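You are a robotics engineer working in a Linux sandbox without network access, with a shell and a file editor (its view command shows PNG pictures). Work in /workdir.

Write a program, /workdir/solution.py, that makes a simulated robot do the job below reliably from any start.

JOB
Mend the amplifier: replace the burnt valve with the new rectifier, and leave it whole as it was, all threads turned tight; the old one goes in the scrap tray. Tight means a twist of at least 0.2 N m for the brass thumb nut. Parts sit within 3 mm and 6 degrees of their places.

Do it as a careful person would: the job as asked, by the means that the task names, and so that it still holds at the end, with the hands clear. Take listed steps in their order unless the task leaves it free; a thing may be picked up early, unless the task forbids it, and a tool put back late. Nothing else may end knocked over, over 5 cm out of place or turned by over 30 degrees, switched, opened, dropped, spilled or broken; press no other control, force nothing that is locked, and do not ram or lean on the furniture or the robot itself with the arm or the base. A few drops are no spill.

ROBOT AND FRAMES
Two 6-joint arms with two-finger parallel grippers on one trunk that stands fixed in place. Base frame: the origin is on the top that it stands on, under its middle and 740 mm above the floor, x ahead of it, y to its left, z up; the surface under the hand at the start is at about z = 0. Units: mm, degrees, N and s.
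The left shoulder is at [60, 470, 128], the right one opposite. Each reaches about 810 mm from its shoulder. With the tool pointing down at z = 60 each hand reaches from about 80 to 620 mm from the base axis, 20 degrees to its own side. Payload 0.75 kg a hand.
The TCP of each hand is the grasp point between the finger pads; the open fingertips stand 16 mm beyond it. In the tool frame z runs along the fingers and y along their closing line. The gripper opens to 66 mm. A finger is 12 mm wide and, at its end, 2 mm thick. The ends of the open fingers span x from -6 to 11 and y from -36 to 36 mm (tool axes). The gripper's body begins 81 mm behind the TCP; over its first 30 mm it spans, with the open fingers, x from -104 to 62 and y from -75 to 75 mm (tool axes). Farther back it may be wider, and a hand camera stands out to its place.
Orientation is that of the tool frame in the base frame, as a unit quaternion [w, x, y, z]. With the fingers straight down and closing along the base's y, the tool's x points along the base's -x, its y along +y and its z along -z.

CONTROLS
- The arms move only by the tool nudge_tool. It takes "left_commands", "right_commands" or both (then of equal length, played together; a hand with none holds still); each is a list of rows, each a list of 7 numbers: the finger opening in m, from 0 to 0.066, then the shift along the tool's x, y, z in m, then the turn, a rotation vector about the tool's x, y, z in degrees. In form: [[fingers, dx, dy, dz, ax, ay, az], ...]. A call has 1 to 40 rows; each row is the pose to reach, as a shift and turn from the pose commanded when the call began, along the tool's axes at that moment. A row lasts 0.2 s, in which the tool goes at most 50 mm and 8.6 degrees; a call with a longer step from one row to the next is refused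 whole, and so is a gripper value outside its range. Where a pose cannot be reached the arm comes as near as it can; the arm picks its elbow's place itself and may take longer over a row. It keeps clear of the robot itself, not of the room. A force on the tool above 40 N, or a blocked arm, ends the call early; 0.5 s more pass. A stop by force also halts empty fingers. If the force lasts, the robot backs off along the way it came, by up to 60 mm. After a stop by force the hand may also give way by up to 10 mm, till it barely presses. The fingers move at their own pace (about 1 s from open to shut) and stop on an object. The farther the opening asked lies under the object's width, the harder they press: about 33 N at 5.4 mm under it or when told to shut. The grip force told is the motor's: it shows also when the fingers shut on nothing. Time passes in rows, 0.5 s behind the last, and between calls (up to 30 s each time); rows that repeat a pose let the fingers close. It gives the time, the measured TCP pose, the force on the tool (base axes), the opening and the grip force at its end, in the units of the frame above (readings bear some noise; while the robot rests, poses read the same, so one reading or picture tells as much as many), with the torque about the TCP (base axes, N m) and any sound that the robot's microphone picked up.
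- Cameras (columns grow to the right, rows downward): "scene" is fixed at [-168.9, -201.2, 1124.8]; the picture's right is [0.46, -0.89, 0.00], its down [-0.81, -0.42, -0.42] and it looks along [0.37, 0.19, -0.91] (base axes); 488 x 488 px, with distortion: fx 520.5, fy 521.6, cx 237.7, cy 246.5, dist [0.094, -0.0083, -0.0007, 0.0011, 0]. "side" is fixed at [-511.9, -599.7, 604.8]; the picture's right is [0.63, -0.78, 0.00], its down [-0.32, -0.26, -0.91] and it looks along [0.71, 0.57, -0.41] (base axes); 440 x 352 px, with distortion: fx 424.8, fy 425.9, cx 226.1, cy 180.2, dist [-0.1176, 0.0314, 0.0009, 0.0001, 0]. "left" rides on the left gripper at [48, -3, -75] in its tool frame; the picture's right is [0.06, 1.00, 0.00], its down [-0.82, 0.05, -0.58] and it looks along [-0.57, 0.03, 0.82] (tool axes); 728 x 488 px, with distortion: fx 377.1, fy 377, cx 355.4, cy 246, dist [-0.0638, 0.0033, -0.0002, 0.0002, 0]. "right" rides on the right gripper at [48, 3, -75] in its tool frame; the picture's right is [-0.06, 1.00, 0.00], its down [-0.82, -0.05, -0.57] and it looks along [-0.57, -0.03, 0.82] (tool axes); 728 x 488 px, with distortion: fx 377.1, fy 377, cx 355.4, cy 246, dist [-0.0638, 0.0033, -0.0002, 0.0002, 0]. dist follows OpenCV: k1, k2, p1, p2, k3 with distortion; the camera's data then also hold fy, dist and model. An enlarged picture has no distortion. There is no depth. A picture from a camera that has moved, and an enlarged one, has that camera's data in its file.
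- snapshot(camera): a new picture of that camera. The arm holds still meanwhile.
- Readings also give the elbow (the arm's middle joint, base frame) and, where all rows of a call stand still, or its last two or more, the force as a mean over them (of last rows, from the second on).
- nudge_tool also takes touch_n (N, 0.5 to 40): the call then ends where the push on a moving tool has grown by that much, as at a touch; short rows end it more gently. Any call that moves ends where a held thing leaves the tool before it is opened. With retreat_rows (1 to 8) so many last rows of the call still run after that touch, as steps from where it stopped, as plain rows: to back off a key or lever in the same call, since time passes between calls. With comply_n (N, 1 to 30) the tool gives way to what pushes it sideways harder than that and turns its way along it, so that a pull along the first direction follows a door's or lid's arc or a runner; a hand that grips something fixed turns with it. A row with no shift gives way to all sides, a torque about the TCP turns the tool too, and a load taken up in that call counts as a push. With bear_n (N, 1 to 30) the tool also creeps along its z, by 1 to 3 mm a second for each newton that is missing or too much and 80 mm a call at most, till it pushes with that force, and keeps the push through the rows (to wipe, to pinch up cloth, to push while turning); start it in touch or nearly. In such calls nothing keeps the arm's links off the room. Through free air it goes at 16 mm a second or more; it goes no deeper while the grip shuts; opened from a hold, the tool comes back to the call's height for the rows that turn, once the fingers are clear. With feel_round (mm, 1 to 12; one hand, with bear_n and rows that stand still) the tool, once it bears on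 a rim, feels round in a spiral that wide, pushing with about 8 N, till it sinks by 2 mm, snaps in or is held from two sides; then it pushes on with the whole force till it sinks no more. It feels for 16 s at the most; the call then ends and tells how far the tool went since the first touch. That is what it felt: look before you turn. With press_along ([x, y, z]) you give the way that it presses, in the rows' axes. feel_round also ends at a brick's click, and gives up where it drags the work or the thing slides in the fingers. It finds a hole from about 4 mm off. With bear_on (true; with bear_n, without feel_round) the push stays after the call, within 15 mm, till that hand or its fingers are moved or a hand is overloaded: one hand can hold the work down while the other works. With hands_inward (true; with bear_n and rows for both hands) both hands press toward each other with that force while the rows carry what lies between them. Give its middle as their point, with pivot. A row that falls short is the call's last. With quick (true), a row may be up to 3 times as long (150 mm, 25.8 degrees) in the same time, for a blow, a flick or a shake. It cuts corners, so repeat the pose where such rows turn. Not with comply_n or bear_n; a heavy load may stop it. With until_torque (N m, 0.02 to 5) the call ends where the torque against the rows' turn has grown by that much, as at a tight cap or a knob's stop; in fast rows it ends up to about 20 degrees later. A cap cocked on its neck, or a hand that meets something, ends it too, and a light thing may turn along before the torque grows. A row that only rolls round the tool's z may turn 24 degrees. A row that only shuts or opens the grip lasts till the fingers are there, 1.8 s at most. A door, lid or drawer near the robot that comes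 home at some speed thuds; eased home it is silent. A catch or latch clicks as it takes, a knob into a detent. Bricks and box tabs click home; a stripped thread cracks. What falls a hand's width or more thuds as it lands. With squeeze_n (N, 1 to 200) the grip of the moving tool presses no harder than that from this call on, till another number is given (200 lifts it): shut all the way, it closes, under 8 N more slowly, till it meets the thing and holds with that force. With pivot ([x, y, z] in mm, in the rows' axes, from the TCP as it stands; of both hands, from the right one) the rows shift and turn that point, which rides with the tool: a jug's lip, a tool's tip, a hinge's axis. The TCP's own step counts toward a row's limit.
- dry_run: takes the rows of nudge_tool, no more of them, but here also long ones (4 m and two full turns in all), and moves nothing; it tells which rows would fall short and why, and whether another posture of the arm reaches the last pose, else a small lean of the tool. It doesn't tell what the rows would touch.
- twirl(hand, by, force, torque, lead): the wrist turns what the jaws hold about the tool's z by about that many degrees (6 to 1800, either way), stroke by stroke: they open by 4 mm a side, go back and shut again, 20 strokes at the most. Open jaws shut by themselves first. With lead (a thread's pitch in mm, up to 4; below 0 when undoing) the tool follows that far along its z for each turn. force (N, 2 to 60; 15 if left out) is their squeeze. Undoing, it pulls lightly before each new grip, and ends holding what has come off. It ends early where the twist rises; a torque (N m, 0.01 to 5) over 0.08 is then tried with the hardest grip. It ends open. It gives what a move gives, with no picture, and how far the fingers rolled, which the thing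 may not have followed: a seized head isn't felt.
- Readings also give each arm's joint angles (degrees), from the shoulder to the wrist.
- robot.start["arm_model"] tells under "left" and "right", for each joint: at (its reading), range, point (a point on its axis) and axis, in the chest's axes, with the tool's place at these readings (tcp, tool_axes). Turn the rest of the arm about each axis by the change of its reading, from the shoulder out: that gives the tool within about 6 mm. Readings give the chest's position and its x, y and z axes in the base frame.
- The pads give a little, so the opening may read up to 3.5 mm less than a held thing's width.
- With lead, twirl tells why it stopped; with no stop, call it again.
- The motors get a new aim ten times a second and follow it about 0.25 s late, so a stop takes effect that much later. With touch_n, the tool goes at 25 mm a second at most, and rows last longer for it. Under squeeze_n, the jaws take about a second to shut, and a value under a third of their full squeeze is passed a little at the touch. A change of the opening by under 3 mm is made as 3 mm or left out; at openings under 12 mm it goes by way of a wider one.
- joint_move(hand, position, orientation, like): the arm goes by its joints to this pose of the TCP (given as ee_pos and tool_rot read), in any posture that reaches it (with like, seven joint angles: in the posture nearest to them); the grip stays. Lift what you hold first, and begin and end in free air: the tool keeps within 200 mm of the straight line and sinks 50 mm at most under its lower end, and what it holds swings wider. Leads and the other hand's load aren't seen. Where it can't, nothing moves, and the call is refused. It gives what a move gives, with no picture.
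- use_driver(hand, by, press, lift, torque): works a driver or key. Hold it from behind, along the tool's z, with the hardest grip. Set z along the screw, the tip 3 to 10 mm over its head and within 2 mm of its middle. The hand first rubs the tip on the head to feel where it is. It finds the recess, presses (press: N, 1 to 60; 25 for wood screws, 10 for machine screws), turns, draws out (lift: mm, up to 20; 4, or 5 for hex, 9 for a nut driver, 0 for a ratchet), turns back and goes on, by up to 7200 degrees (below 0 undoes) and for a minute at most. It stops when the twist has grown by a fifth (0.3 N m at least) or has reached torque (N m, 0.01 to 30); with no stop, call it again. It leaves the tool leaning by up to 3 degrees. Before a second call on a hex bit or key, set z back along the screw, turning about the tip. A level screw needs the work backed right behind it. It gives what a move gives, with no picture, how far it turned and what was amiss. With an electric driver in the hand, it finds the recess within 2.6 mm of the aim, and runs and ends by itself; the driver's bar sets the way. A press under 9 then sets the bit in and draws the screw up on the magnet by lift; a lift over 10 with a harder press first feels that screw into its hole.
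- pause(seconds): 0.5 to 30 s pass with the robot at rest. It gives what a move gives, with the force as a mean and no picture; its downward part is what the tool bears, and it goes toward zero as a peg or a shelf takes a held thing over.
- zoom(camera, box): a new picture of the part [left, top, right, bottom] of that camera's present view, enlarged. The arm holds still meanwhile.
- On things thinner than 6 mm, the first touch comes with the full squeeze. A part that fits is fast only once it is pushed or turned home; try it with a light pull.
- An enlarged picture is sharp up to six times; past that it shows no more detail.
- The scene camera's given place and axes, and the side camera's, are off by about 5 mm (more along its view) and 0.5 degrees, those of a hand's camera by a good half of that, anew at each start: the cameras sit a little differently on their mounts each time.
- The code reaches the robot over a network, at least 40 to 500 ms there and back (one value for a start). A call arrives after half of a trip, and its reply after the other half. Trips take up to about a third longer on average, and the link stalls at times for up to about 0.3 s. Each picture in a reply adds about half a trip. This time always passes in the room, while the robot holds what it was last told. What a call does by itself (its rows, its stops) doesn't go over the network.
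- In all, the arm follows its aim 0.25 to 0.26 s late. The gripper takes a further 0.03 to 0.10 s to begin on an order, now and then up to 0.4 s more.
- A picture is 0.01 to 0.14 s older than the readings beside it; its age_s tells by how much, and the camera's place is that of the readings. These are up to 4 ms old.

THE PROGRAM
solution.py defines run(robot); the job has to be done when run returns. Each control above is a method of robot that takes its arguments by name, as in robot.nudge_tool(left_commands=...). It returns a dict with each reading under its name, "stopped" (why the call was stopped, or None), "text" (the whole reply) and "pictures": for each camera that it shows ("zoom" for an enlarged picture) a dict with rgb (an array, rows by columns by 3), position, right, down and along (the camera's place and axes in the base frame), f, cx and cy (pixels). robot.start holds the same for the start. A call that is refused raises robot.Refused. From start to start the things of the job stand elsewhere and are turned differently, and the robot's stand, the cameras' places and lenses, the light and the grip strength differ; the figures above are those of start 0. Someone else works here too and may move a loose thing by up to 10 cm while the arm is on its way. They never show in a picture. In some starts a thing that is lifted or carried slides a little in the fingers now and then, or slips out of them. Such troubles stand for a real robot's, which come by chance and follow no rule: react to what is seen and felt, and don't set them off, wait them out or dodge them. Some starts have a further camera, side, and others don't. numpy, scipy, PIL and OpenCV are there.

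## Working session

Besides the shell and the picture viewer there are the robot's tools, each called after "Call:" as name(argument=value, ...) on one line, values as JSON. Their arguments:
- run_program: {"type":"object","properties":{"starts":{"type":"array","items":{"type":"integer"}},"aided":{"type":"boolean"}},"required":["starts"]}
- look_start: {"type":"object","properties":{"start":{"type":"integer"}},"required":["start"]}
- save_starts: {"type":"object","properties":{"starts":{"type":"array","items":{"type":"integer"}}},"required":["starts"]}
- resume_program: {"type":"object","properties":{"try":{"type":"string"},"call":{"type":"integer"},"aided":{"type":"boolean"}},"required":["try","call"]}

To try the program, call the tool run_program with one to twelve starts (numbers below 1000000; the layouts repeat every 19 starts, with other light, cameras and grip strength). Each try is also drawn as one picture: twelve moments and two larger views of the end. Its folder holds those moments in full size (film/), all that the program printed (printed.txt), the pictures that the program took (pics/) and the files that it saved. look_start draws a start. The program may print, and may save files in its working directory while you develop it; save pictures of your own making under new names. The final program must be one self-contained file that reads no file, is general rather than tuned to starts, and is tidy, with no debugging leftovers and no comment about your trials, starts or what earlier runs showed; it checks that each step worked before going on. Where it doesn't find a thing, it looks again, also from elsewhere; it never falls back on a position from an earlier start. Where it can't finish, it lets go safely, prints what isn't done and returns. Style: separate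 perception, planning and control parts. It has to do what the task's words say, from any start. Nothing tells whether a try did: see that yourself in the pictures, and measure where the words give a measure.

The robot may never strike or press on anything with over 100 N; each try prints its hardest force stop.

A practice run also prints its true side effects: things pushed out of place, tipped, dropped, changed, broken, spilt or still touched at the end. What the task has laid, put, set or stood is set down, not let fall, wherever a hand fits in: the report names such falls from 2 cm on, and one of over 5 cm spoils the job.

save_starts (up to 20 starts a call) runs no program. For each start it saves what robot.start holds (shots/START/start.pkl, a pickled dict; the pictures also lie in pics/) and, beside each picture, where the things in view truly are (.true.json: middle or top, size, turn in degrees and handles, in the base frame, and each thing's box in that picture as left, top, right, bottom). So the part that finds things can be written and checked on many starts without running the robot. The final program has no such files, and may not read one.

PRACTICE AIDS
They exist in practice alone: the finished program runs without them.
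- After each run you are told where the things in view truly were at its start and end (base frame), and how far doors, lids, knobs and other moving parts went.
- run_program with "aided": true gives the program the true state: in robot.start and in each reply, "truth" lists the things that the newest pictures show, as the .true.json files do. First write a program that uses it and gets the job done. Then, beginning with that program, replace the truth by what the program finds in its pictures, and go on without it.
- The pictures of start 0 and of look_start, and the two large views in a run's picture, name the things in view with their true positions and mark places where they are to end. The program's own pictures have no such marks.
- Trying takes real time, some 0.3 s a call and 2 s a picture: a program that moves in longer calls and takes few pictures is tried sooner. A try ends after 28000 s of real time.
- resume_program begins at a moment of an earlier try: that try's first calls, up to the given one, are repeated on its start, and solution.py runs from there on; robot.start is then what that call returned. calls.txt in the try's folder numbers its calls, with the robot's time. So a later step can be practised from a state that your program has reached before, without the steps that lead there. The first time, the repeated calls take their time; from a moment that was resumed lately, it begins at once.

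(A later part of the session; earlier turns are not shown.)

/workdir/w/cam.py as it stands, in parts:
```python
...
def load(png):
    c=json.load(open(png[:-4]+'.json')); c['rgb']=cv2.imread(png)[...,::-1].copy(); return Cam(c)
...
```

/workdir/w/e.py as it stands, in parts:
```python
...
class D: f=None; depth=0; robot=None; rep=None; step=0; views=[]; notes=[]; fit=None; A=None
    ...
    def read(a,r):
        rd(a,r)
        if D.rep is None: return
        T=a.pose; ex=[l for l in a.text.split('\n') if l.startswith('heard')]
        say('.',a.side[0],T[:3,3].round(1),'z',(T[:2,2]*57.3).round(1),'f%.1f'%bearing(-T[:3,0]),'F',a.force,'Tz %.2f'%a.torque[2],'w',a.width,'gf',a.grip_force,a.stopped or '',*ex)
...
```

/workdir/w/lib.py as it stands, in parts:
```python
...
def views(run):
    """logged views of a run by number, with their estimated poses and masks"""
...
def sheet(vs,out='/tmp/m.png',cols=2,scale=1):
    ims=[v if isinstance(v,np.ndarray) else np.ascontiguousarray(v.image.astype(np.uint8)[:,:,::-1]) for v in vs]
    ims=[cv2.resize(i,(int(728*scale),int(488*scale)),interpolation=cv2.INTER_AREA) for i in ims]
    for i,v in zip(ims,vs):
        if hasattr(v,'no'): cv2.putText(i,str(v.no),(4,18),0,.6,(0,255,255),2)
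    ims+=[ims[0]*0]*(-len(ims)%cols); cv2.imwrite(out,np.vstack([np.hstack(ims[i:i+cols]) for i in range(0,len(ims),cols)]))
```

```bash
cd /workdir && sed -n '758,780p' runs/034_start76/calls.txt | cut -c1-330; sed -n '1343,1404p' runs/034_start76/log.txt | cut -c1-160; python3 - <<'E'
import pickle
L=pickle.load(open('/workdir/runs/034_start76/views.pkl','rb'))
for l in L[-12:]: print(l['no'],l['call'],l['side'],l['truth'].get('nut+1'))
E
```

```text
758 1597.5 s nudge_tool
759 1598.8 s nudge_tool
760 1600.0 s nudge_tool
761 1601.1 s nudge_tool
762 1602.2 s nudge_tool
763 1603.3 s nudge_tool
764 1603.4 s snapshot
765 1603.8 s zoom
766 1605.2 s nudge_tool
767 1608.6 s nudge_tool
768 1609.9 s nudge_tool
769 1611.0 s nudge_tool
770 1612.2 s nudge_tool
771 1617.5 s nudge_tool
772 1618.8 s nudge_tool
773 1619.8 s nudge_tool
774 1621.1 s nudge_tool
775 1624.5 s nudge_tool
776 1625.5 s nudge_tool
777 1626.8 s nudge_tool
778 1627.9 s nudge_tool
779 1629.2 s nudge_tool
780 1630.7 s nudge_tool
 700  1422    fits 0.78/56
 701  1438  . l [  0.6 112.3  77.9] z [0.4 0.8] f-75.9 F [ 1.7 -1.7  1.1] Tz -0.11 w 31.5 gf 0.1 
 702  1452  . l [ -0.4 111.8  77.9] z [0.4 0.7] f-75.8 F [ 1.1 -2.7  0. ] Tz -0.08 w 31.1 gf 0.1 
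 703  1466  . l [  0.3 112.1  77.9] z [0.4 0.7] f-75.6 F [ 0.7 -0.7 -0.3] Tz -0.10 w 30.8 gf 0.1 
 704  1481  . l [ -0.2 112.7  77.8] z [0.4 1. ] f-75.5 F [ 0.8  1.2 -0.2] Tz -0.13 w 30.8 gf 0.0 
 705  1494  . l [ -0.  113.   77.3] z [0.5 1. ] f-75.6 F [ 1.1  1.5 -0.9] Tz -0.11 w 30.4 gf 0.1 
 705  1494  >nut_height  L left thumb nut
 706  1494   pic 101 left 
 706  1494   sight L True 0.90/127 moved [ 0.   0.1 -0.   0.   0.  -0.1]
 707  1494   pic 102 left zoom
 707  1494  =nut_height -> 54.96  
 707  1494    fits 0.82/58
 708  1508  . l [  0.2 112.5  77.3] z [0.5 0.9] f-75.7 F [-0.7  1.7 -0.1] Tz -0.13 w 30.8 gf 0.2 
 708  1508  >settle L T([  0.  112.   74.6] b105.0 z[ 0. -0. -1.]) within=1.00 twist=2.00
 709  1509   . l [ -1.2 111.2  74.8] z [0.  0.2] f-75.5 F [ 1.4 -7.1  0.1] Tz 0.08 w 30.8 gf 0.0 
 710  1510   . l [ -0.1 112.3  73. ] z [0.2 0.2] f-75.6 F [ 0.5 -7.5  0.1] Tz 0.12 w 30.8 gf 0.0 
 710  1510  =settle -> 0.31  
 711  1522  . l [  1.2 114.1  73.6] z [0.2 0.6] f-76.4 F [ 1.7 -6.5 -0.8] Tz -0.08 w 31.1 gf 0.0 
 711  1522  >settle L T([  0.  112.   74.2] b105.0 z[ 0. -0. -1.]) within=1.00 twist=2.00
 712  1523   . l [  0.4 113.1  73.7] z [-0.1  0.3] f-75.7 F [ 1.1 -6.2 -0.3] Tz -0.10 w 31.1 gf 0.0 
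 713  1524   . l [  0.4 113.1  73.8] z [-0.1  0.3] f-75.7 F [ 1.  -4.  -1.2] Tz -0.06 w 31.1 gf 0.0 
 714  1525   . l [ -0.4 111.9  73.8] z [-0.4 -0.2] f-75.5 F [ 0.9 -4.6 -0.5] Tz -0.11 w 31.1 gf 0.1 
 714  1525  =settle -> 0.41  
 715  1539  . l [  0.8 112.4  74.2] z [-0.4 -0.2] f-75.5 F [ 0.4  1.3 -1.2] Tz -0.10 w 30.8 gf 0.1 
 715  1539  >nut_height  L left thumb nut
 716  1539   pic 103 left 
 716  1539   sight L True 0.88/120 moved [-0.  -0.2 -0.  -0.   0.   0.1]
 717  1539   pic 104 left zoom
 717  1539  =nut_height -> 53.74  
 717  1539    fits 0.71/51
 717  1539 >tighten  L left thumb nut
 718  1541  . l [  0.9 111.9  74.4] z [-0.3 -0.4] f-75.0 F [ 0.9 -3.8 -0.5] Tz -0.10 w 30.8 gf 0.1 
 718  1541  >wrench  L 7.50 0.15
 719  1542   . l [  0.7 111.2  74.3] z [-0.4 -0.6] f-74.9 F [ 2.3 -7.   1.5] Tz -0.04 w 24.1 gf 33.1 
 720  1544   . l [  0.4 110.7  74.3] z [-0.4 -0.5] f-104.1 F [ 0.7 -1.2  0.3] Tz 0.16 w 24.1 gf 32.5 
 721  1546   . l [  0.1 112.2  74.4] z [-0.5 -0.2] f-104.1 F [ 0.   0.5 -0.9] Tz 0.11 w 31.1 gf 0.0 
 722  1546   . l [  0.8 112.2  74.5] z [-0.3 -0.3] f-75.2 F [ 0.5  0.5 -1.1] Tz -0.09 w 31.1 gf 0.0 
 722  1546  =wrench -> False  
 722  1546  >wrench  L 7.50 0.15
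 723  1548   . l [  0.7 111.9  74.6] z [-0.3 -0.4] f-74.7 F [ 1.  -1.   0.2] Tz -0.10 w 22.8 gf 32.9 
 724  1550   . l [  0.7 111.4  74.5] z [-0.4 -0.4] f-104.3 F [ 2.1 -2.9 -0.2] Tz 0.07 w 22.8 gf 33.3 
 725  1552   . l [  0.  111.3  74.6] z [-0.6 -0.4] f-104.5 F [ 0.7 -1.5 -1.1] Tz 0.07 w 30.8 gf 0.0 
 726  1553   . l [  1.1 111.8  74.6] z [-0.3 -0.5] f-74.8 F [ 1.1 -1.7 -0.4] Tz -0.08 w 30.8 gf 0.0 
 726  1553  =wrench -> False  
 726  1553  >wrench  L 7.50 0.15
 727  1554   . l [  0.6 111.9  74.7] z [-0.5 -0.4] f-74.4 F [ 0.7 -2.5 -0.1] Tz 0.01 w 24.1 gf 32.7 
 728  1557   . l [  0.6 111.5  74.7] z [-0.4 -0.4] f-103.9 F [0.3 2.1 0.5] Tz 0.16 w 24.1 gf 32.8 
 729  1558   . l [  0.5 110.7  74.7] z [-0.4 -0.6] f-104.1 F [ 1.4 -4.1 -0.4] Tz 0.07 w 31.1 gf 0.1 
 730  1559   . l [  0.8 112.3  74.7] z [-0.4 -0.3] f-75.0 F [ 0.3  1.  -1.1] Tz -0.09 w 31.1 gf 0.0 
 730  1559  =wrench -> False  
 730  1559  >wrench  L 7.50 0.15
 731  1561   . l [  0.6 111.8  74.7] z [-0.3 -0.4] f-74.4 F [ 1.5 -2.2 -0.3] Tz -0.14 w 24.1 gf 33.3 
 732  1563   . l [  0.4 111.1  74.8] z [-0.3 -0.4] f-103.8 F [ 1.7 -1.1 -0.1] Tz 0.12 w 24.1 gf 33.4 
 733  1564   . l [ -0.2 111.   74.8] z [-0.5 -0.5] f-104.0 F [ 0.  -3.1 -0.3] Tz 0.06 w 31.1 gf 0.1 
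 734  1565   . l [  0.6 112.4  74.8] z [-0.4 -0.3] f-74.7 F [-0.9  3.  -0.8] Tz -0.07 w 31.1 gf 0.1 
 734  1565  =wrench -> False  
 734  1565  >wrench  L 7.50 0.15
 735  1567   . l [  0.6 112.1  74.8] z [-0.4 -0.4] f-74.5 F [ 0.2 -1.7  0.1] Tz 0.00 w 22.8 gf 33.1 
 736  1569   . l [  0.5 111.7  74.7] z [-0.4 -0.3] f-103.9 F [ 0.5 -2.1 -0.2] Tz 0.09 w 22.8 gf 32.9 
 737  1570   . l [  0.6 110.9  74.8] z [-0.3 -0.6] f-104.0 F [ 1.3 -5.1  0.1] Tz 0.09 w 30.8 gf 0.0 
 738  1572   . l [  1.  112.5  75. ] z [-0.3 -0.3] f-74.4 F [ 0.3  0.6 -0.3] Tz -0.08 w 30.8 gf 0.1 
 738  1572  =wrench -> False  
95 669 left {'name': 'brass thumb nut', 'centre': [166.0, 71.0, 74.0], 'size': [26.0, 26.0, 13.0], 'yaw': 41.0, 'tilt': 2, 'foot_top_z': [67.0, 81.0]}
96 670 left {'name': 'brass thumb nut', 'centre': [166.0, 72.0, 73.0], 'size': [26.0, 26.0, 13.0], 'yaw': 41.0, 'tilt': 2, 'foot_top_z': [66.0, 81.0]}
97 689 left {'name': 'brass thumb nut', 'centre': [165.0, 72.0, 65.0], 'size': [26.0, 26.0, 13.0], 'yaw': 13.0, 'tilt': 0, 'foot_top_z': [59.0, 72.0]}
98 690 left {'name': 'brass thumb nut', 'centre': [165.0, 72.0, 65.0], 'size': [26.0, 26.0, 13.0], 'yaw': 13.0, 'tilt': 0, 'foot_top_z': [59.0, 72.0]}
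99 699 left {'name': 'brass thumb nut', 'centre': [165.0, 72.0, 63.0], 'size': [26.0, 26.0, 13.0], 'yaw': 40.0, 'tilt': 0, 'foot_top_z': [57.0, 70.0]}
100 700 left {'name': 'brass thumb nut', 'centre': [165.0, 72.0, 63.0], 'size': [26.0, 26.0, 13.0], 'yaw': 40.0, 'tilt': 0, 'foot_top_z': [57.0, 70.0]}
101 706 left {'name': 'brass thumb nut', 'centre': [165.0, 72.0, 62.0], 'size': [26.0, 26.0, 13.0], 'yaw': 64.0, 'tilt': 0, 'foot_top_z': [55.0, 68.0]}
102 707 left {'name': 'brass thumb nut', 'centre': [165.0, 72.0, 62.0], 'size': [26.0, 26.0, 13.0], 'yaw': 64.0, 'tilt': 0, 'foot_top_z': [55.0, 68.0]}
103 716 left {'name': 'brass thumb nut', 'centre': [165.0, 72.0, 60.0], 'size': [26.0, 26.0, 13.0], 'yaw': 22.0, 'tilt': 0, 'foot_top_z': [54.0, 67.0]}
104 717 left {'name': 'brass thumb nut', 'centre': [165.0, 72.0, 60.0], 'size': [26.0, 26.0, 13.0], 'yaw': 22.0, 'tilt': 0, 'foot_top_z': [54.0, 67.0]}
105 764 left {'name': 'brass thumb nut', 'centre': [165.0, 72.0, 60.0], 'size': [26.0, 26.0, 13.0], 'yaw': 138.0, 'tilt': 0, 'foot_top_z': [53.0, 66.0]}
106 765 left {'name': 'brass thumb nut', 'centre': [165.0, 72.0, 60.0], 'size': [26.0, 26.0, 13.0], 'yaw': 138.0, 'tilt': 0, 'foot_top_z': [53.0, 66.0]}
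```

```bash
cd /workdir && grep -h -B1 -A2 "torque grew" runs/034_start*/log.txt | grep "torque grew" | awk '{print}' | sed 's/stopped in row/row/; s/: the torque.*//' | cut -c1-140 | head -70
```

```text
 649  1219   . r [  -0.9 -111.8   75.2] z [0.5 0.1] f91.9 F [ 0.5 -2.1 -0.5] Tz -0.03 w 23.8 gf 32.9 row 3 (right hand)
 657  1226   . r [  -0.7 -111.3   74. ] z [-0.1  0.3] f88.9 F [ 0.1 -2.4 -0.5] Tz -0.18 w 23.8 gf 32.8 row 3 (right hand)
 802  1518   . l [ -0.6 112.3  74.6] z [ 0.7 -0.4] f-95.4 F [ 1.  -0.8  0.7] Tz -0.26 w 24.6 gf 32.3 row 4 (left hand)
 813  1531   . l [ -0.3 112.3  74.7] z [ 0.6 -0.4] f-86.5 F [ 1.  -0.9  0.3] Tz -0.07 w 23.0 gf 32.9 row 5 (left hand)
 510  1360   . r [  -0.6 -112.6   73.2] z [ 0.4 -0.7] f88.9 F [-0.2 -2.5 -0.2] Tz -0.34 w 22.7 gf 32.6 row 3 (right hand)
 517  1372   . r [  -0.4 -112.4   73.2] z [ 0.5 -0.7] f77.4 F [-0.3 -1.   0. ] Tz -0.19 w 22.8 gf 32.9 row 6 (right hand)
 656  1746   . l [ -1.7 112.1  75.1] z [0.2 0.5] f-91.1 F [ 0.3  1.7 -0.1] Tz -0.27 w 22.7 gf 32.9 row 3 (left hand)
 679  1797   . l [ -2.2 114.4  75.1] z [-0.   0.9] f-81.1 F [0.4 0.2 2.4] Tz -0.10 w 23.7 gf 33.0 row 4 (left hand)
 554  1302   . r [  -1.1 -112.1   71.4] z [-0.1 -0. ] f82.4 F [-1.  -2.5 -2. ] Tz -0.26 w 22.7 gf 32.9 row 4 (right hand)
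 570  1329   . r [  -0.1 -113.2   71.9] z [ 0.4 -0.4] f98.7 F [-0.7 -3.  -0.5] Tz 0.02 w 23.7 gf 33.0 row 3 (right hand)
 640  1614   . l [ -1.5 113.2  72.3] z [-0.5  0.3] f-95.5 F [ 1.5 -0.9  2.1] Tz -0.40 w 22.7 gf 33.4 row 4 (left hand)
 647  1624   . l [ -1.3 113.1  71.9] z [-0.5  0.2] f-106.2 F [ 0.3 -1.3  0.1] Tz 0.00 w 22.7 gf 33.0 row 6 (left hand)
 546  1239   . r [   0.2 -111.4   72.3] z [ 0.2 -0.1] f86.1 F [0.4 1.3 1.2] Tz -0.32 w 22.8 gf 33.3 row 3 (right hand)
 553  1248   . r [   0.9 -111.9   72.8] z [ 0.1 -0.2] f74.9 F [-0.3  1.6  0.8] Tz -0.22 w 22.8 gf 32.9 row 7 (right hand)
 673  1551   . l [ -0.2 112.5  70.9] z [-0.3  0.2] f-84.4 F [-0.4  0.5  0. ] Tz -0.18 w 24.1 gf 33.2 row 3 (left hand)
 684  1569   . l [  0.1 112.9  71.1] z [-0.4  0.4] f-102.9 F [-0.2 -1.6 -0.1] Tz -0.10 w 22.8 gf 33.4 row 12 (left hand)
 641  1288   . r [   0.1 -111.4   73.4] z [-0.1 -0.1] f82.4 F [0.7 0.  0.4] Tz -0.15 w 22.8 gf 32.9 row 4 (right hand)
 648  1296   . r [   0.6 -111.5   73.7] z [-0.  -0.2] f74.2 F [-0.4 -0.1  0.1] Tz -0.15 w 22.8 gf 32.9 row 5 (right hand)
 760  1600   . l [  0.3 111.6  71.4] z [0.6 0.4] f-85.5 F [-1.5  2.6 -2.9] Tz -0.22 w 24.5 gf 32.6 row 3 (left hand)
 775  1624   . l [  0.  110.1  71.5] z [0.3 0.1] f-105.1 F [-0.8  3.  -0.5] Tz 0.02 w 23.8 gf 33.6 row 13 (left hand)
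 508  1136   . r [  -0.2 -112.4   71.1] z [ 0.8 -0. ] f83.1 F [0.5 1.8 3.1] Tz -0.18 w 22.8 gf 32.9 row 4 (right hand)
 515  1144   . r [   0.1 -112.9   71.9] z [ 0.7 -0. ] f75.0 F [-0.1  2.   2.5] Tz -0.22 w 22.8 gf 33.3 row 6 (right hand)
 616  1410   . l [ -0.1 112.8  73.6] z [-0.4 -0.3] f-86.9 F [ 1.  -1.1 -0.1] Tz -0.30 w 22.8 gf 33.0 row 3 (left hand)
 623  1417   . l [ -0.  112.8  73.7] z [-0.6 -0.3] f-96.2 F [ 0.8 -1.3  0.2] Tz -0.14 w 22.8 gf 32.9 row 5 (left hand)
 659  1313   . r [  -0.5 -112.7   74.3] z [-0.3 -0.3] f79.3 F [-0.6  0.6  0. ] Tz -0.22 w 24.5 gf 32.8 row 5 (right hand)
 676  1332   . r [   0.3 -111.9   71.8] z [0.2 0. ] f87.7 F [0.6 2.1 1. ] Tz -0.22 w 22.8 gf 33.0 row 7 (right hand)
 772  1593   . l [ -1.  112.2  75. ] z [-0.2  0.4] f-92.6 F [ 0.7 -0.4  1.4] Tz -0.28 w 24.5 gf 32.9 row 4 (left hand)
 783  1606   . l [ -0.8 112.5  75.2] z [-0.   0.6] f-86.9 F [ 0.7 -0.1  1.8] Tz -0.13 w 23.2 gf 33.2 row 5 (left hand)
 653  1246   . r [  -0.5 -112.8   75.3] z [ 0.2 -0.8] f77.9 F [0.  0.  2.6] Tz -0.04 w 23.5 gf 33.4 row 5 (right hand)
 668  1270   . r [  -2.  -117.5   75.1] z [ 0.1 -2.1] f80.6 F [-0.6  0.   1.1] Tz -0.09 w 22.2 gf 32.8 row 10 (right hand)
 751  1523  . l [ -1.1 110.   76.7] z [ 0.1 -0.7] f-103.8 F [-0.1 -0.5 -0.5] Tz -0.13 w 23.1 gf 18.4 row 4 (left hand)
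 757  1529  . l [ -0.2 112.5  72.5] z [-0.3  0.7] f-81.0 F [ 0.6 -1.6  1.9] Tz -0.13 w 23.3 gf 21.5 row 4 (left hand)
 764  1536   . l [  0.1 112.2  72.2] z [-0.5  0.5] f-78.0 F [ 1.2 -1.7  0.8] Tz -0.30 w 22.9 gf 32.7 row 3 (left hand)
 771  1544   . l [  0.  111.7  71.7] z [-0.7  0.5] f-89.0 F [ 0.6 -0.6  0. ] Tz -0.10 w 22.9 gf 33.0 row 6 (left hand)
 548  1200   . r [  -0.9 -113.8   71.2] z [ 0.5 -0.6] f83.8 F [-1.8 -0.2 -0.4] Tz -0.24 w 22.8 gf 33.5 row 4 (right hand)
 564  1227   . r [  -2.3 -117.5   71. ] z [ 0.6 -1.5] f75.2 F [-0.8  0.   3.4] Tz -0.02 w 22.2 gf 33.0 row 13 (right hand)
 681  1538   . l [ -1.  112.3  73.9] z [-0. -0.] f-94.7 F [ 1.7 -1.9  2.7] Tz -0.28 w 22.8 gf 32.7 row 3 (left hand)
 692  1556   . l [  0.4 117.5  73.3] z [-0.3  1. ] f-102.8 F [ 1.6 -2.2  2.9] Tz -0.19 w 22.2 gf 32.9 row 12 (left hand)
 497  1088   . r [  -0.2 -111.5   73. ] z [0.2 0.5] f78.3 F [-0.9 -2.4  0.5] Tz 0.01 w 23.9 gf 32.9 row 5 (right hand)
 508  1103   . r [  -0.4 -112.1   73. ] z [0.2 0.3] f77.1 F [-1.1 -2.8 -0.8] Tz -0.12 w 22.8 gf 32.9 row 11 (right hand)
 595  1353   . l [ -0.3 113.5  72.3] z [-0.6  0.4] f-100.6 F [-0.6  0.3  3.4] Tz -0.13 w 23.2 gf 33.1 row 5 (left hand)
 619  1392   . l [ -0.3 111.6  72. ] z [-0.9 -0.3] f-78.9 F [ 1.5 -0.5  1. ] Tz -0.32 w 24.4 gf 32.7 row 3 (left hand)
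 554  1261   . r [  -0.8 -112.2   71.8] z [-0.1 -0.3] f94.2 F [-0.9  1.2  1.3] Tz -0.12 w 23.4 gf 33.2 row 3 (right hand)
 565  1279   . r [  -0.5 -111.9   72.1] z [ 0.1 -0.3] f89.3 F [2.  3.6 2.7] Tz -0.18 w 22.8 gf 32.8 row 7 (right hand)
 682  1591   . l [ -0.2 112.7  74.5] z [-1.   0.5] f-86.3 F [0.7 0.2 0.3] Tz -0.08 w 23.8 gf 33.7 row 3 (left hand)
 689  1598   . l [ -0.1 113.   74.3] z [-1.   0.6] f-89.5 F [-0.4 -0.2  1.1] Tz -0.10 w 23.8 gf 33.3 row 3 (left hand)
```

```bash
cd /workdir && awk '$1>=415 && $1<=640' runs/034_start67/log.txt | grep -n "wrench\|nut_height\|tighten\|screw_down\|start_nut\|lift_nut\|RECOVER\|held_down" | grep -v ">wrench\|>nut_height" | cut -c1-100 | awk '{printf "%s | ", $0} NR%3==0{print ""}' | sed 's/  */ /g' | head -40; python3 - <<'E'
import pickle
for r in '67','74':
    L=pickle.load(open(f'/workdir/runs/034_start{r}/views.pkl','rb'))
    print([(l['call'],l['truth']['nut-1']['centre'][2],l['truth']['nut-1']['yaw']) for l in L[-32:] if l['side']=='right'])
E
```

```text
23: 430 870 >held_down R | 25: 431 871 =held_down -> True | 31: 435 875 >screw_down R right thumb nut | 
36: 437 875 =nut_height -> 56.59 | 53: 446 934 =nut_height -> 54.43 | 61: 450 956 =nut_height -> 53.11 | 
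63: 450 956 >tighten R right thumb nut | 73: 456 964 =wrench -> False | 79: 460 970 =wrench -> False | 
85: 464 977 =wrench -> False | 91: 468 983 =wrench -> False | 101: 474 990 =wrench -> False | 
107: 478 995 =wrench -> False | 119: 486 1005 =wrench -> False | 125: 490 1011 =wrench -> False | 
131: 494 1016 =wrench -> False | 137: 498 1022 =wrench -> False | 143: 502 1028 =wrench -> False | 
149: 506 1033 =wrench -> False | 155: 510 1039 =wrench -> False | 161: 514 1044 =wrench -> False | 
167: 518 1050 =wrench -> False | 173: 522 1055 =wrench -> False | 179: 526 1061 =wrench -> False | 
185: 530 1067 =wrench -> False | 191: 534 1072 =wrench -> False | 197: 538 1076 =wrench -> False | 
206: 543 1082 =wrench -> False | 212: 547 1088 =wrench -> False | 221: 552 1095 =wrench -> False | 
227: 556 1101 =wrench -> False | 233: 560 1107 =wrench -> False | 239: 564 1113 =wrench -> False | 
245: 568 1119 =wrench -> False | 251: 572 1125 =wrench -> False | 257: 576 1130 =wrench -> False | 
263: 580 1136 =wrench -> False | 265: 580 1136 RECOVER 580: the right thumb nut does not come tight @put_nut_on>tighten | 282: 589 1144 =nut_height -> 52.73 | 
291: 593 1148 >screw_down R right thumb nut | 296: 595 1148 =nut_height -> 53.54 | 298: 595 1148 >tighten R right thumb nut | 
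305: 600 1154 =wrench -> False | 311: 604 1160 =wrench -> False | 317: 608 1166 =wrench -> False | 
323: 612 1171 =wrench -> False | 335: 620 1181 =wrench -> False | 346: 627 1189 =wrench -> False | 
352: 631 1195 =wrench -> False | 358: 635 1201 =wrench -> False | 364: 639 1206 =wrench -> False | 
[(395, 84.0, 17.0), (396, 84.0, 17.0), (414, 78.0, 17.0), (415, 78.0, 17.0), (436, 65.0, -11.0), (437, 65.0, -11.0), (445, 63.0, 11.0), (446, 63.0, 11.0), (449, 63.0, 90.0), (450, 63.0, 90.0), (586, 60.0, -57.0), (588, 60.0, -57.0), (589, 60.0, -57.0), (594, 60.0, -57.0), (595, 60.0, -57.0), (653, 59.0, -9.0), (654, 59.0, -9.0)]
[(353, 78.0, -9.0), (354, 78.0, -9.0), (371, 79.0, -9.0), (372, 79.0, -9.0), (387, 65.0, -36.0), (388, 65.0, -36.0), (405, 63.0, -14.0), (406, 63.0, -14.0), (412, 62.0, 149.0), (413, 62.0, 149.0), (541, 60.0, -7.0), (543, 60.0, -7.0), (544, 60.0, -7.0), (549, 60.0, -7.0), (550, 60.0, -7.0), (558, 59.0, -30.0), (559, 59.0, -30.0)]
```

```bash
cd /workdir && cat w/x3.py; python3 - <<'E'
exec(open('/workdir/w/lib.py').read())
V=views('034_start76'); V2=views('034_start67')
n=[l['no'] for l in V2.L if l['call'] in(446,450)]
sheet([V[105],V[106],V2[n[0]],V2[n[1]]])
E
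```

```text
def experiment(s):
    arm=s.left; nut=s.nuts[1]
    def tell(tag):
        Tz,w=arm.torque[2],arm.width; arm.picture(); t=D.robot.truth['nut+1']; say('TELL',tag,'hand %.1f'%bearing(-arm.pose[:3,0]),'nut',t['yaw'],'Tz %.2f'%Tz,'w',w,'z %.1f'%arm.place[2],'F',arm.force)
    def fine(tag,way,n=14):
        arm.roll([(0,0)]*2); tell(tag+' grip')
        for k in range(n): arm.roll([(0,2*way)]*3); tell(tag)
        arm.roll([(LOOSE,0)]*2); tell(tag+' open')
    for _ in range(30):
        if s.wrench(arm,SHUT,7.5,0.15): break
    tell('seat')
    arm.roll([(LOOSE,14),(LOOSE,28)]); fine('back',-1); s.swing_back(arm)
    fine('fwd',1); s.swing_back(arm); fine('fwd2',1); s.swing_back(arm); tell('max')
    for tq in (.33,.24,.24): r=s.wrench(arm,0,2.5,tq); tell('wrench %s %s'%(tq,r))
    s.line_up=lambda *a:None
    for z in (71,76,70.5):
        arm.move(stud_grip(1,z-20,15),pace=3.); arm.settle(stud_grip(1,z-20,15),within=.6,twist=2.)
        arm.roll([(0,0)]*2); arm.roll([(0,a) for a in np.r_[2.5:30.1:2.5,30]]); tell('deep%s'%z); arm.roll([(LOOSE,0)]*2); tell('open'); s.swing_back(arm)
    arm.roll([(LOOSE,14),(LOOSE,28)]); fine('undo',-1)
def run(robot):
    D.robot=robot=Spy(robot); D.f=open('log.txt','w'); instrument()
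    first,rep=restore(robot); D.rep=rep
    D.A=np.r_[np.array(robot.truth['amplifier chassis']['centre'][:2])-[40,0],0]
    try: experiment(rep)
    except Exception: say(traceback.format_exc()); print(traceback.format_exc()[-700:])
    finally: keep('end')
```

View /tmp/m.png

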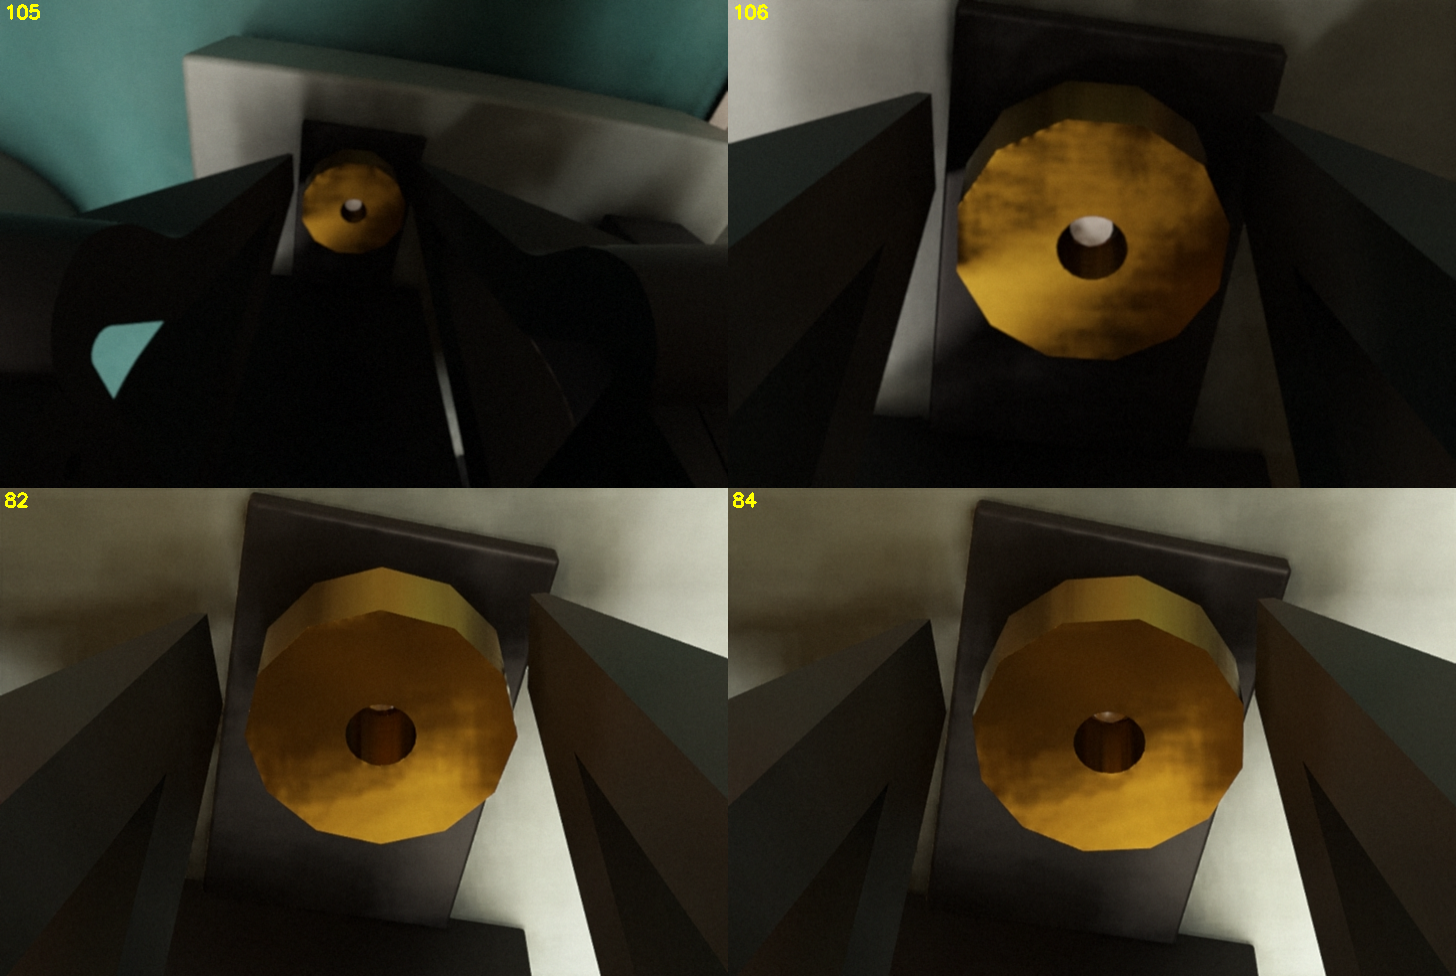

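```bash
cd /workdir && awk '$1>=128 && $1<=158' runs/034_start78/log.txt | grep -v " \. [rl] " | cut -c1-170; sed -n '/^class Amplifier/,/^class /p' src/20_models.py src/30_find.py | head -90
```

```text
 132   553  =settle -> 0.69  
 132   553  >grasp  R valve cage
 133   555 >lift_cage 
 135   560 =cage_place R   -> T([-268.7 -166.5  -50. ] b-30.0 z[0. 0. 1.])  cpu3
 135   560 >set_down  R T([-268.7 -166.5  -50. ] b-30.0 z[0. 0. 1.]) 66.00 50
 135   560  >travel  R T([-269.1 -166.7  118. ] b-120.0 z[-0.1 -0.6 -1. ])
 137   569  pic 24 right 
 137   569  sight R False 0.21/15 0.18/31 moved [ 0.  0.  0.  0. -0. -0.]
 137   569  >check_hold  R pic24
 137   569  =check_hold -> True held T([ -4.2  -0.2 139.7] b-89.9 z[ 1.1  0.  -1. ]) at T([-262.5 -167.9  -23.2] b-29.8 z[-1.6 -0.4  1. ]) 
 137   569    fits 0.70/69 0.70/69 0.70/69 0.70/69 0.70/69 0.70/69 0.70/69
 137   569  >settle R T([-269.5 -167.7  101.7] b-119.9 z[-0.6 -1.  -1. ]) within=2.00 twist=3.00
 139   573  =settle -> 1.29  
 139   573  >touch_down R T([-269.5 -167.7   89.7] b-119.9 z[-0.6 -1.  -1. ]) 6 10
 144   579  =touch_down -> 0.12  
 144   579  >let_go  R 66.00 T([-269.4 -166.   -50. ] b-30.0 z[0. 0. 1.])
 150   586  pic 25 right 
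 150   586  sight R False 0.27/53 0.27/86 moved [ 0.  0.  0. -0.  0. -0.]
 150   586  =spot  valve cage pic25 -> True mid [-269.4 -166.4   53.6] true [-269. -168.   53.] yaw -120.0 tilt 0 
 150   586    fits 1.00/98
 150   586 #### STEP 5 put the burnt valve in the scrap tray
 150   586 >rest  L
 150   586 >look_at  R (0,0,90) 240 0 True
 150   586  >travel  R T([-19.2  -3.7 245.1] b180.0 z[ 0.  0. -1.]) 66.00
 152   594  pic 26 right 
 152   594  sight R False 0.45/218 0.45/217 moved [0. 0. 0. 0. 0. 0.]
 152   594  !! TROUBLE the right camera does not make out the amplifier
 152   594 RECOVER 152: the right camera does not make out the amplifier @scrap_burnt_valve>find_burnt_valve><genexpr>><genexpr>>look_at>sight
 156   602 >rest  L
 156   602 >look_at  R (0,0,90) 240 0 True
 156   602  >travel  R T([-19.2  -3.7 245.1] b180.0 z[ 0.  0. -1.]) 66.00
 158   603  pic 27 right 
 158   603  sight R False 0.47/227 0.47/226 moved [ 0.  0.  0.  0. -0.  0.]
 158   603  !! TROUBLE the right camera does not make out the amplifier
 158   603 RECOVER 158: the right camera does not make out the amplifier @scrap_burnt_valve>find_burnt_valve><genexpr>><genexpr>>look_at>sight
class Amplifier:
    """The amplifier with the parts that are on it at present."""

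    def __init__(self):
        self.cage = np.eye(4)
        self.nuts = {1: NUT_SEAT_Z, -1: NUT_SEAT_Z}
        self.valves = {-1, 0, 1}

    def __call__(self, eye):
        rows = [box_edges(CHASSIS, eye, 0, 2.0, 5.0, True), ring_edges((95, 0, 109.6), 16.4)]
        rows += [box_edges(core, eye, 1) for core in CORES]
        boxes = [((-44, -139, 0), (124, 139, 49.5)), CAPACITOR] + CORES + BELLS
        if self.cage is not None:
            edges, solids = cage_model(eye)
            rows.append(np.c_[carry(self.cage, edges[:, :3]), edges[:, 3:]])
            boxes += solids
        else:
            rows += [box_edges(socket, eye, 0, 0.0, 2.0, True) for socket in SOCKETS]
            boxes += SOCKETS + [((-14, k * SOCKET_Y - 14, SOCKET_Z), (14, k * SOCKET_Y + 14, 143)) for k in self.valves]
        for end, z in self.nuts.items():
            boxes.append(((-13, end * STUD_Y - 13, z), (13, end * STUD_Y + 13, z + NUT_HEIGHT)))
        return np.vstack(rows), boxes


def finger_model(opening):
    """The outlines of both fingers that a hand camera sees, in the tool frame."""
    rows = []
    for sign in (-1, 1):
        def at(x, y, z):
            return np.array([x, sign * (y + opening / 2), z])
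        inward = -sign * EY
        rows += [line_edges(at(8.4, 0, 16), at(0.6, -0.08, 16), inward, 1, 8),
                 line_edges(at(-1.4, 0.05, 14.8), at(-21.6, 5.7, -40), inward, 1, 25),
                 line_edges(at(9.6, 0.1, 15.3), at(16.5, 15.9, -20), EX, 1, 20)]
    rows = np.vstack(rows)
    return lambda eye: (rows, [])


def finger_hulls(opening):
    blade = [(10.5, 0, 16), (-1, 0, 16), (-1, 2, 16), (10, 2, 16), (-22, 5, -40), (-21, 24, -40),
             (21, 24, -40), (23, 2, -42)]
    root = [(23, 2, -42), (33, 2, -53), (35, 28, -56), (21, 24, -40), (-22, 5, -40), (-27, 6, -56),
            (-27, 28, -56), (20, 2, -62), (20, 28, -62)]
    return [(np.array(part, float) + [0, opening / 2, 0]) * [1, sign, 1]
            for part in (blade, root) for sign in (-1, 1)]



# ======================================================================================
# Perception: finding the things
# ======================================================================================

def find_amplifier(views):
    """The bench frame in the base frame, as fixed cameras show it; None if they do not."""
    amplifier, found = Amplifier(), []
    for view in views:
        guesses = search_places([view], amplifier, np.array([220.0, 0, 0]), (200, 240), np.arange(-40.0, 41, 5), 8)
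        for guess in itertools.islice(guesses, 4):
            fit = fit_edges([view], amplifier, lambda x: guess @ step(x), [15, 15, 3, 0.5, 0.5, 4], (6, 4, 3, 2))
            if fit.good(0.62, 200):
                found.append(step_of(guess @ step(fit.x)))
                break
    return step(np.mean(found, 0) * [1, 1, 0, 0, 0, 1]) if found else None


def find_leaflet(view):
    """The pose of the leaflet's face, or None."""
    foot = find_outline([view.painted(PAPER)], leaflet_model, np.array([200.0, 250, 0]), (130, 260),
                        np.arange(-30.0, 31, 5), 50)
    return None if foot is None else foot @ LEAFLET_LEAN


def find_held_cage(wholes, closes, guess):
    """The pose of the cage over the amplifier, from whole views and enlarged ones of its flange; or None."""
    alone = [refit([view], flange_model, search_shift(view, flange_model, guess, 18), [2, 2, 2, 1, 1, 1], 8, 3)
             for view in closes]
    if not all(fit.good(0.55) for _, fit in alone):
        return None
    hole = np.array([0, STUD_Y, FLANGES[1][1][2]])
    across = [np.eye(3) - np.outer(ray, ray) for ray in
              (unit(carry(T, hole) - view.eye) for (T, _), view in zip(alone, closes))]
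    normal = sum(across) + 0.003 * np.eye(3)
    shift = np.linalg.solve(normal, sum(A @ (view.eye - carry(guess, hole)) for A, view in zip(across, closes)))
    T, fit = refit(wholes + closes, held_cage_model, shifted(guess, shift), [3, 3, 3, 2, 1, 1], 8)
    return T if fit.good(0.55, 150) else None


def share_of(view, colours, points):
    """The share of these points at which the view has one of the colours."""
    return float(sample(view.mask(*colours).astype(np.float32), view.pixels(points)).mean())
```

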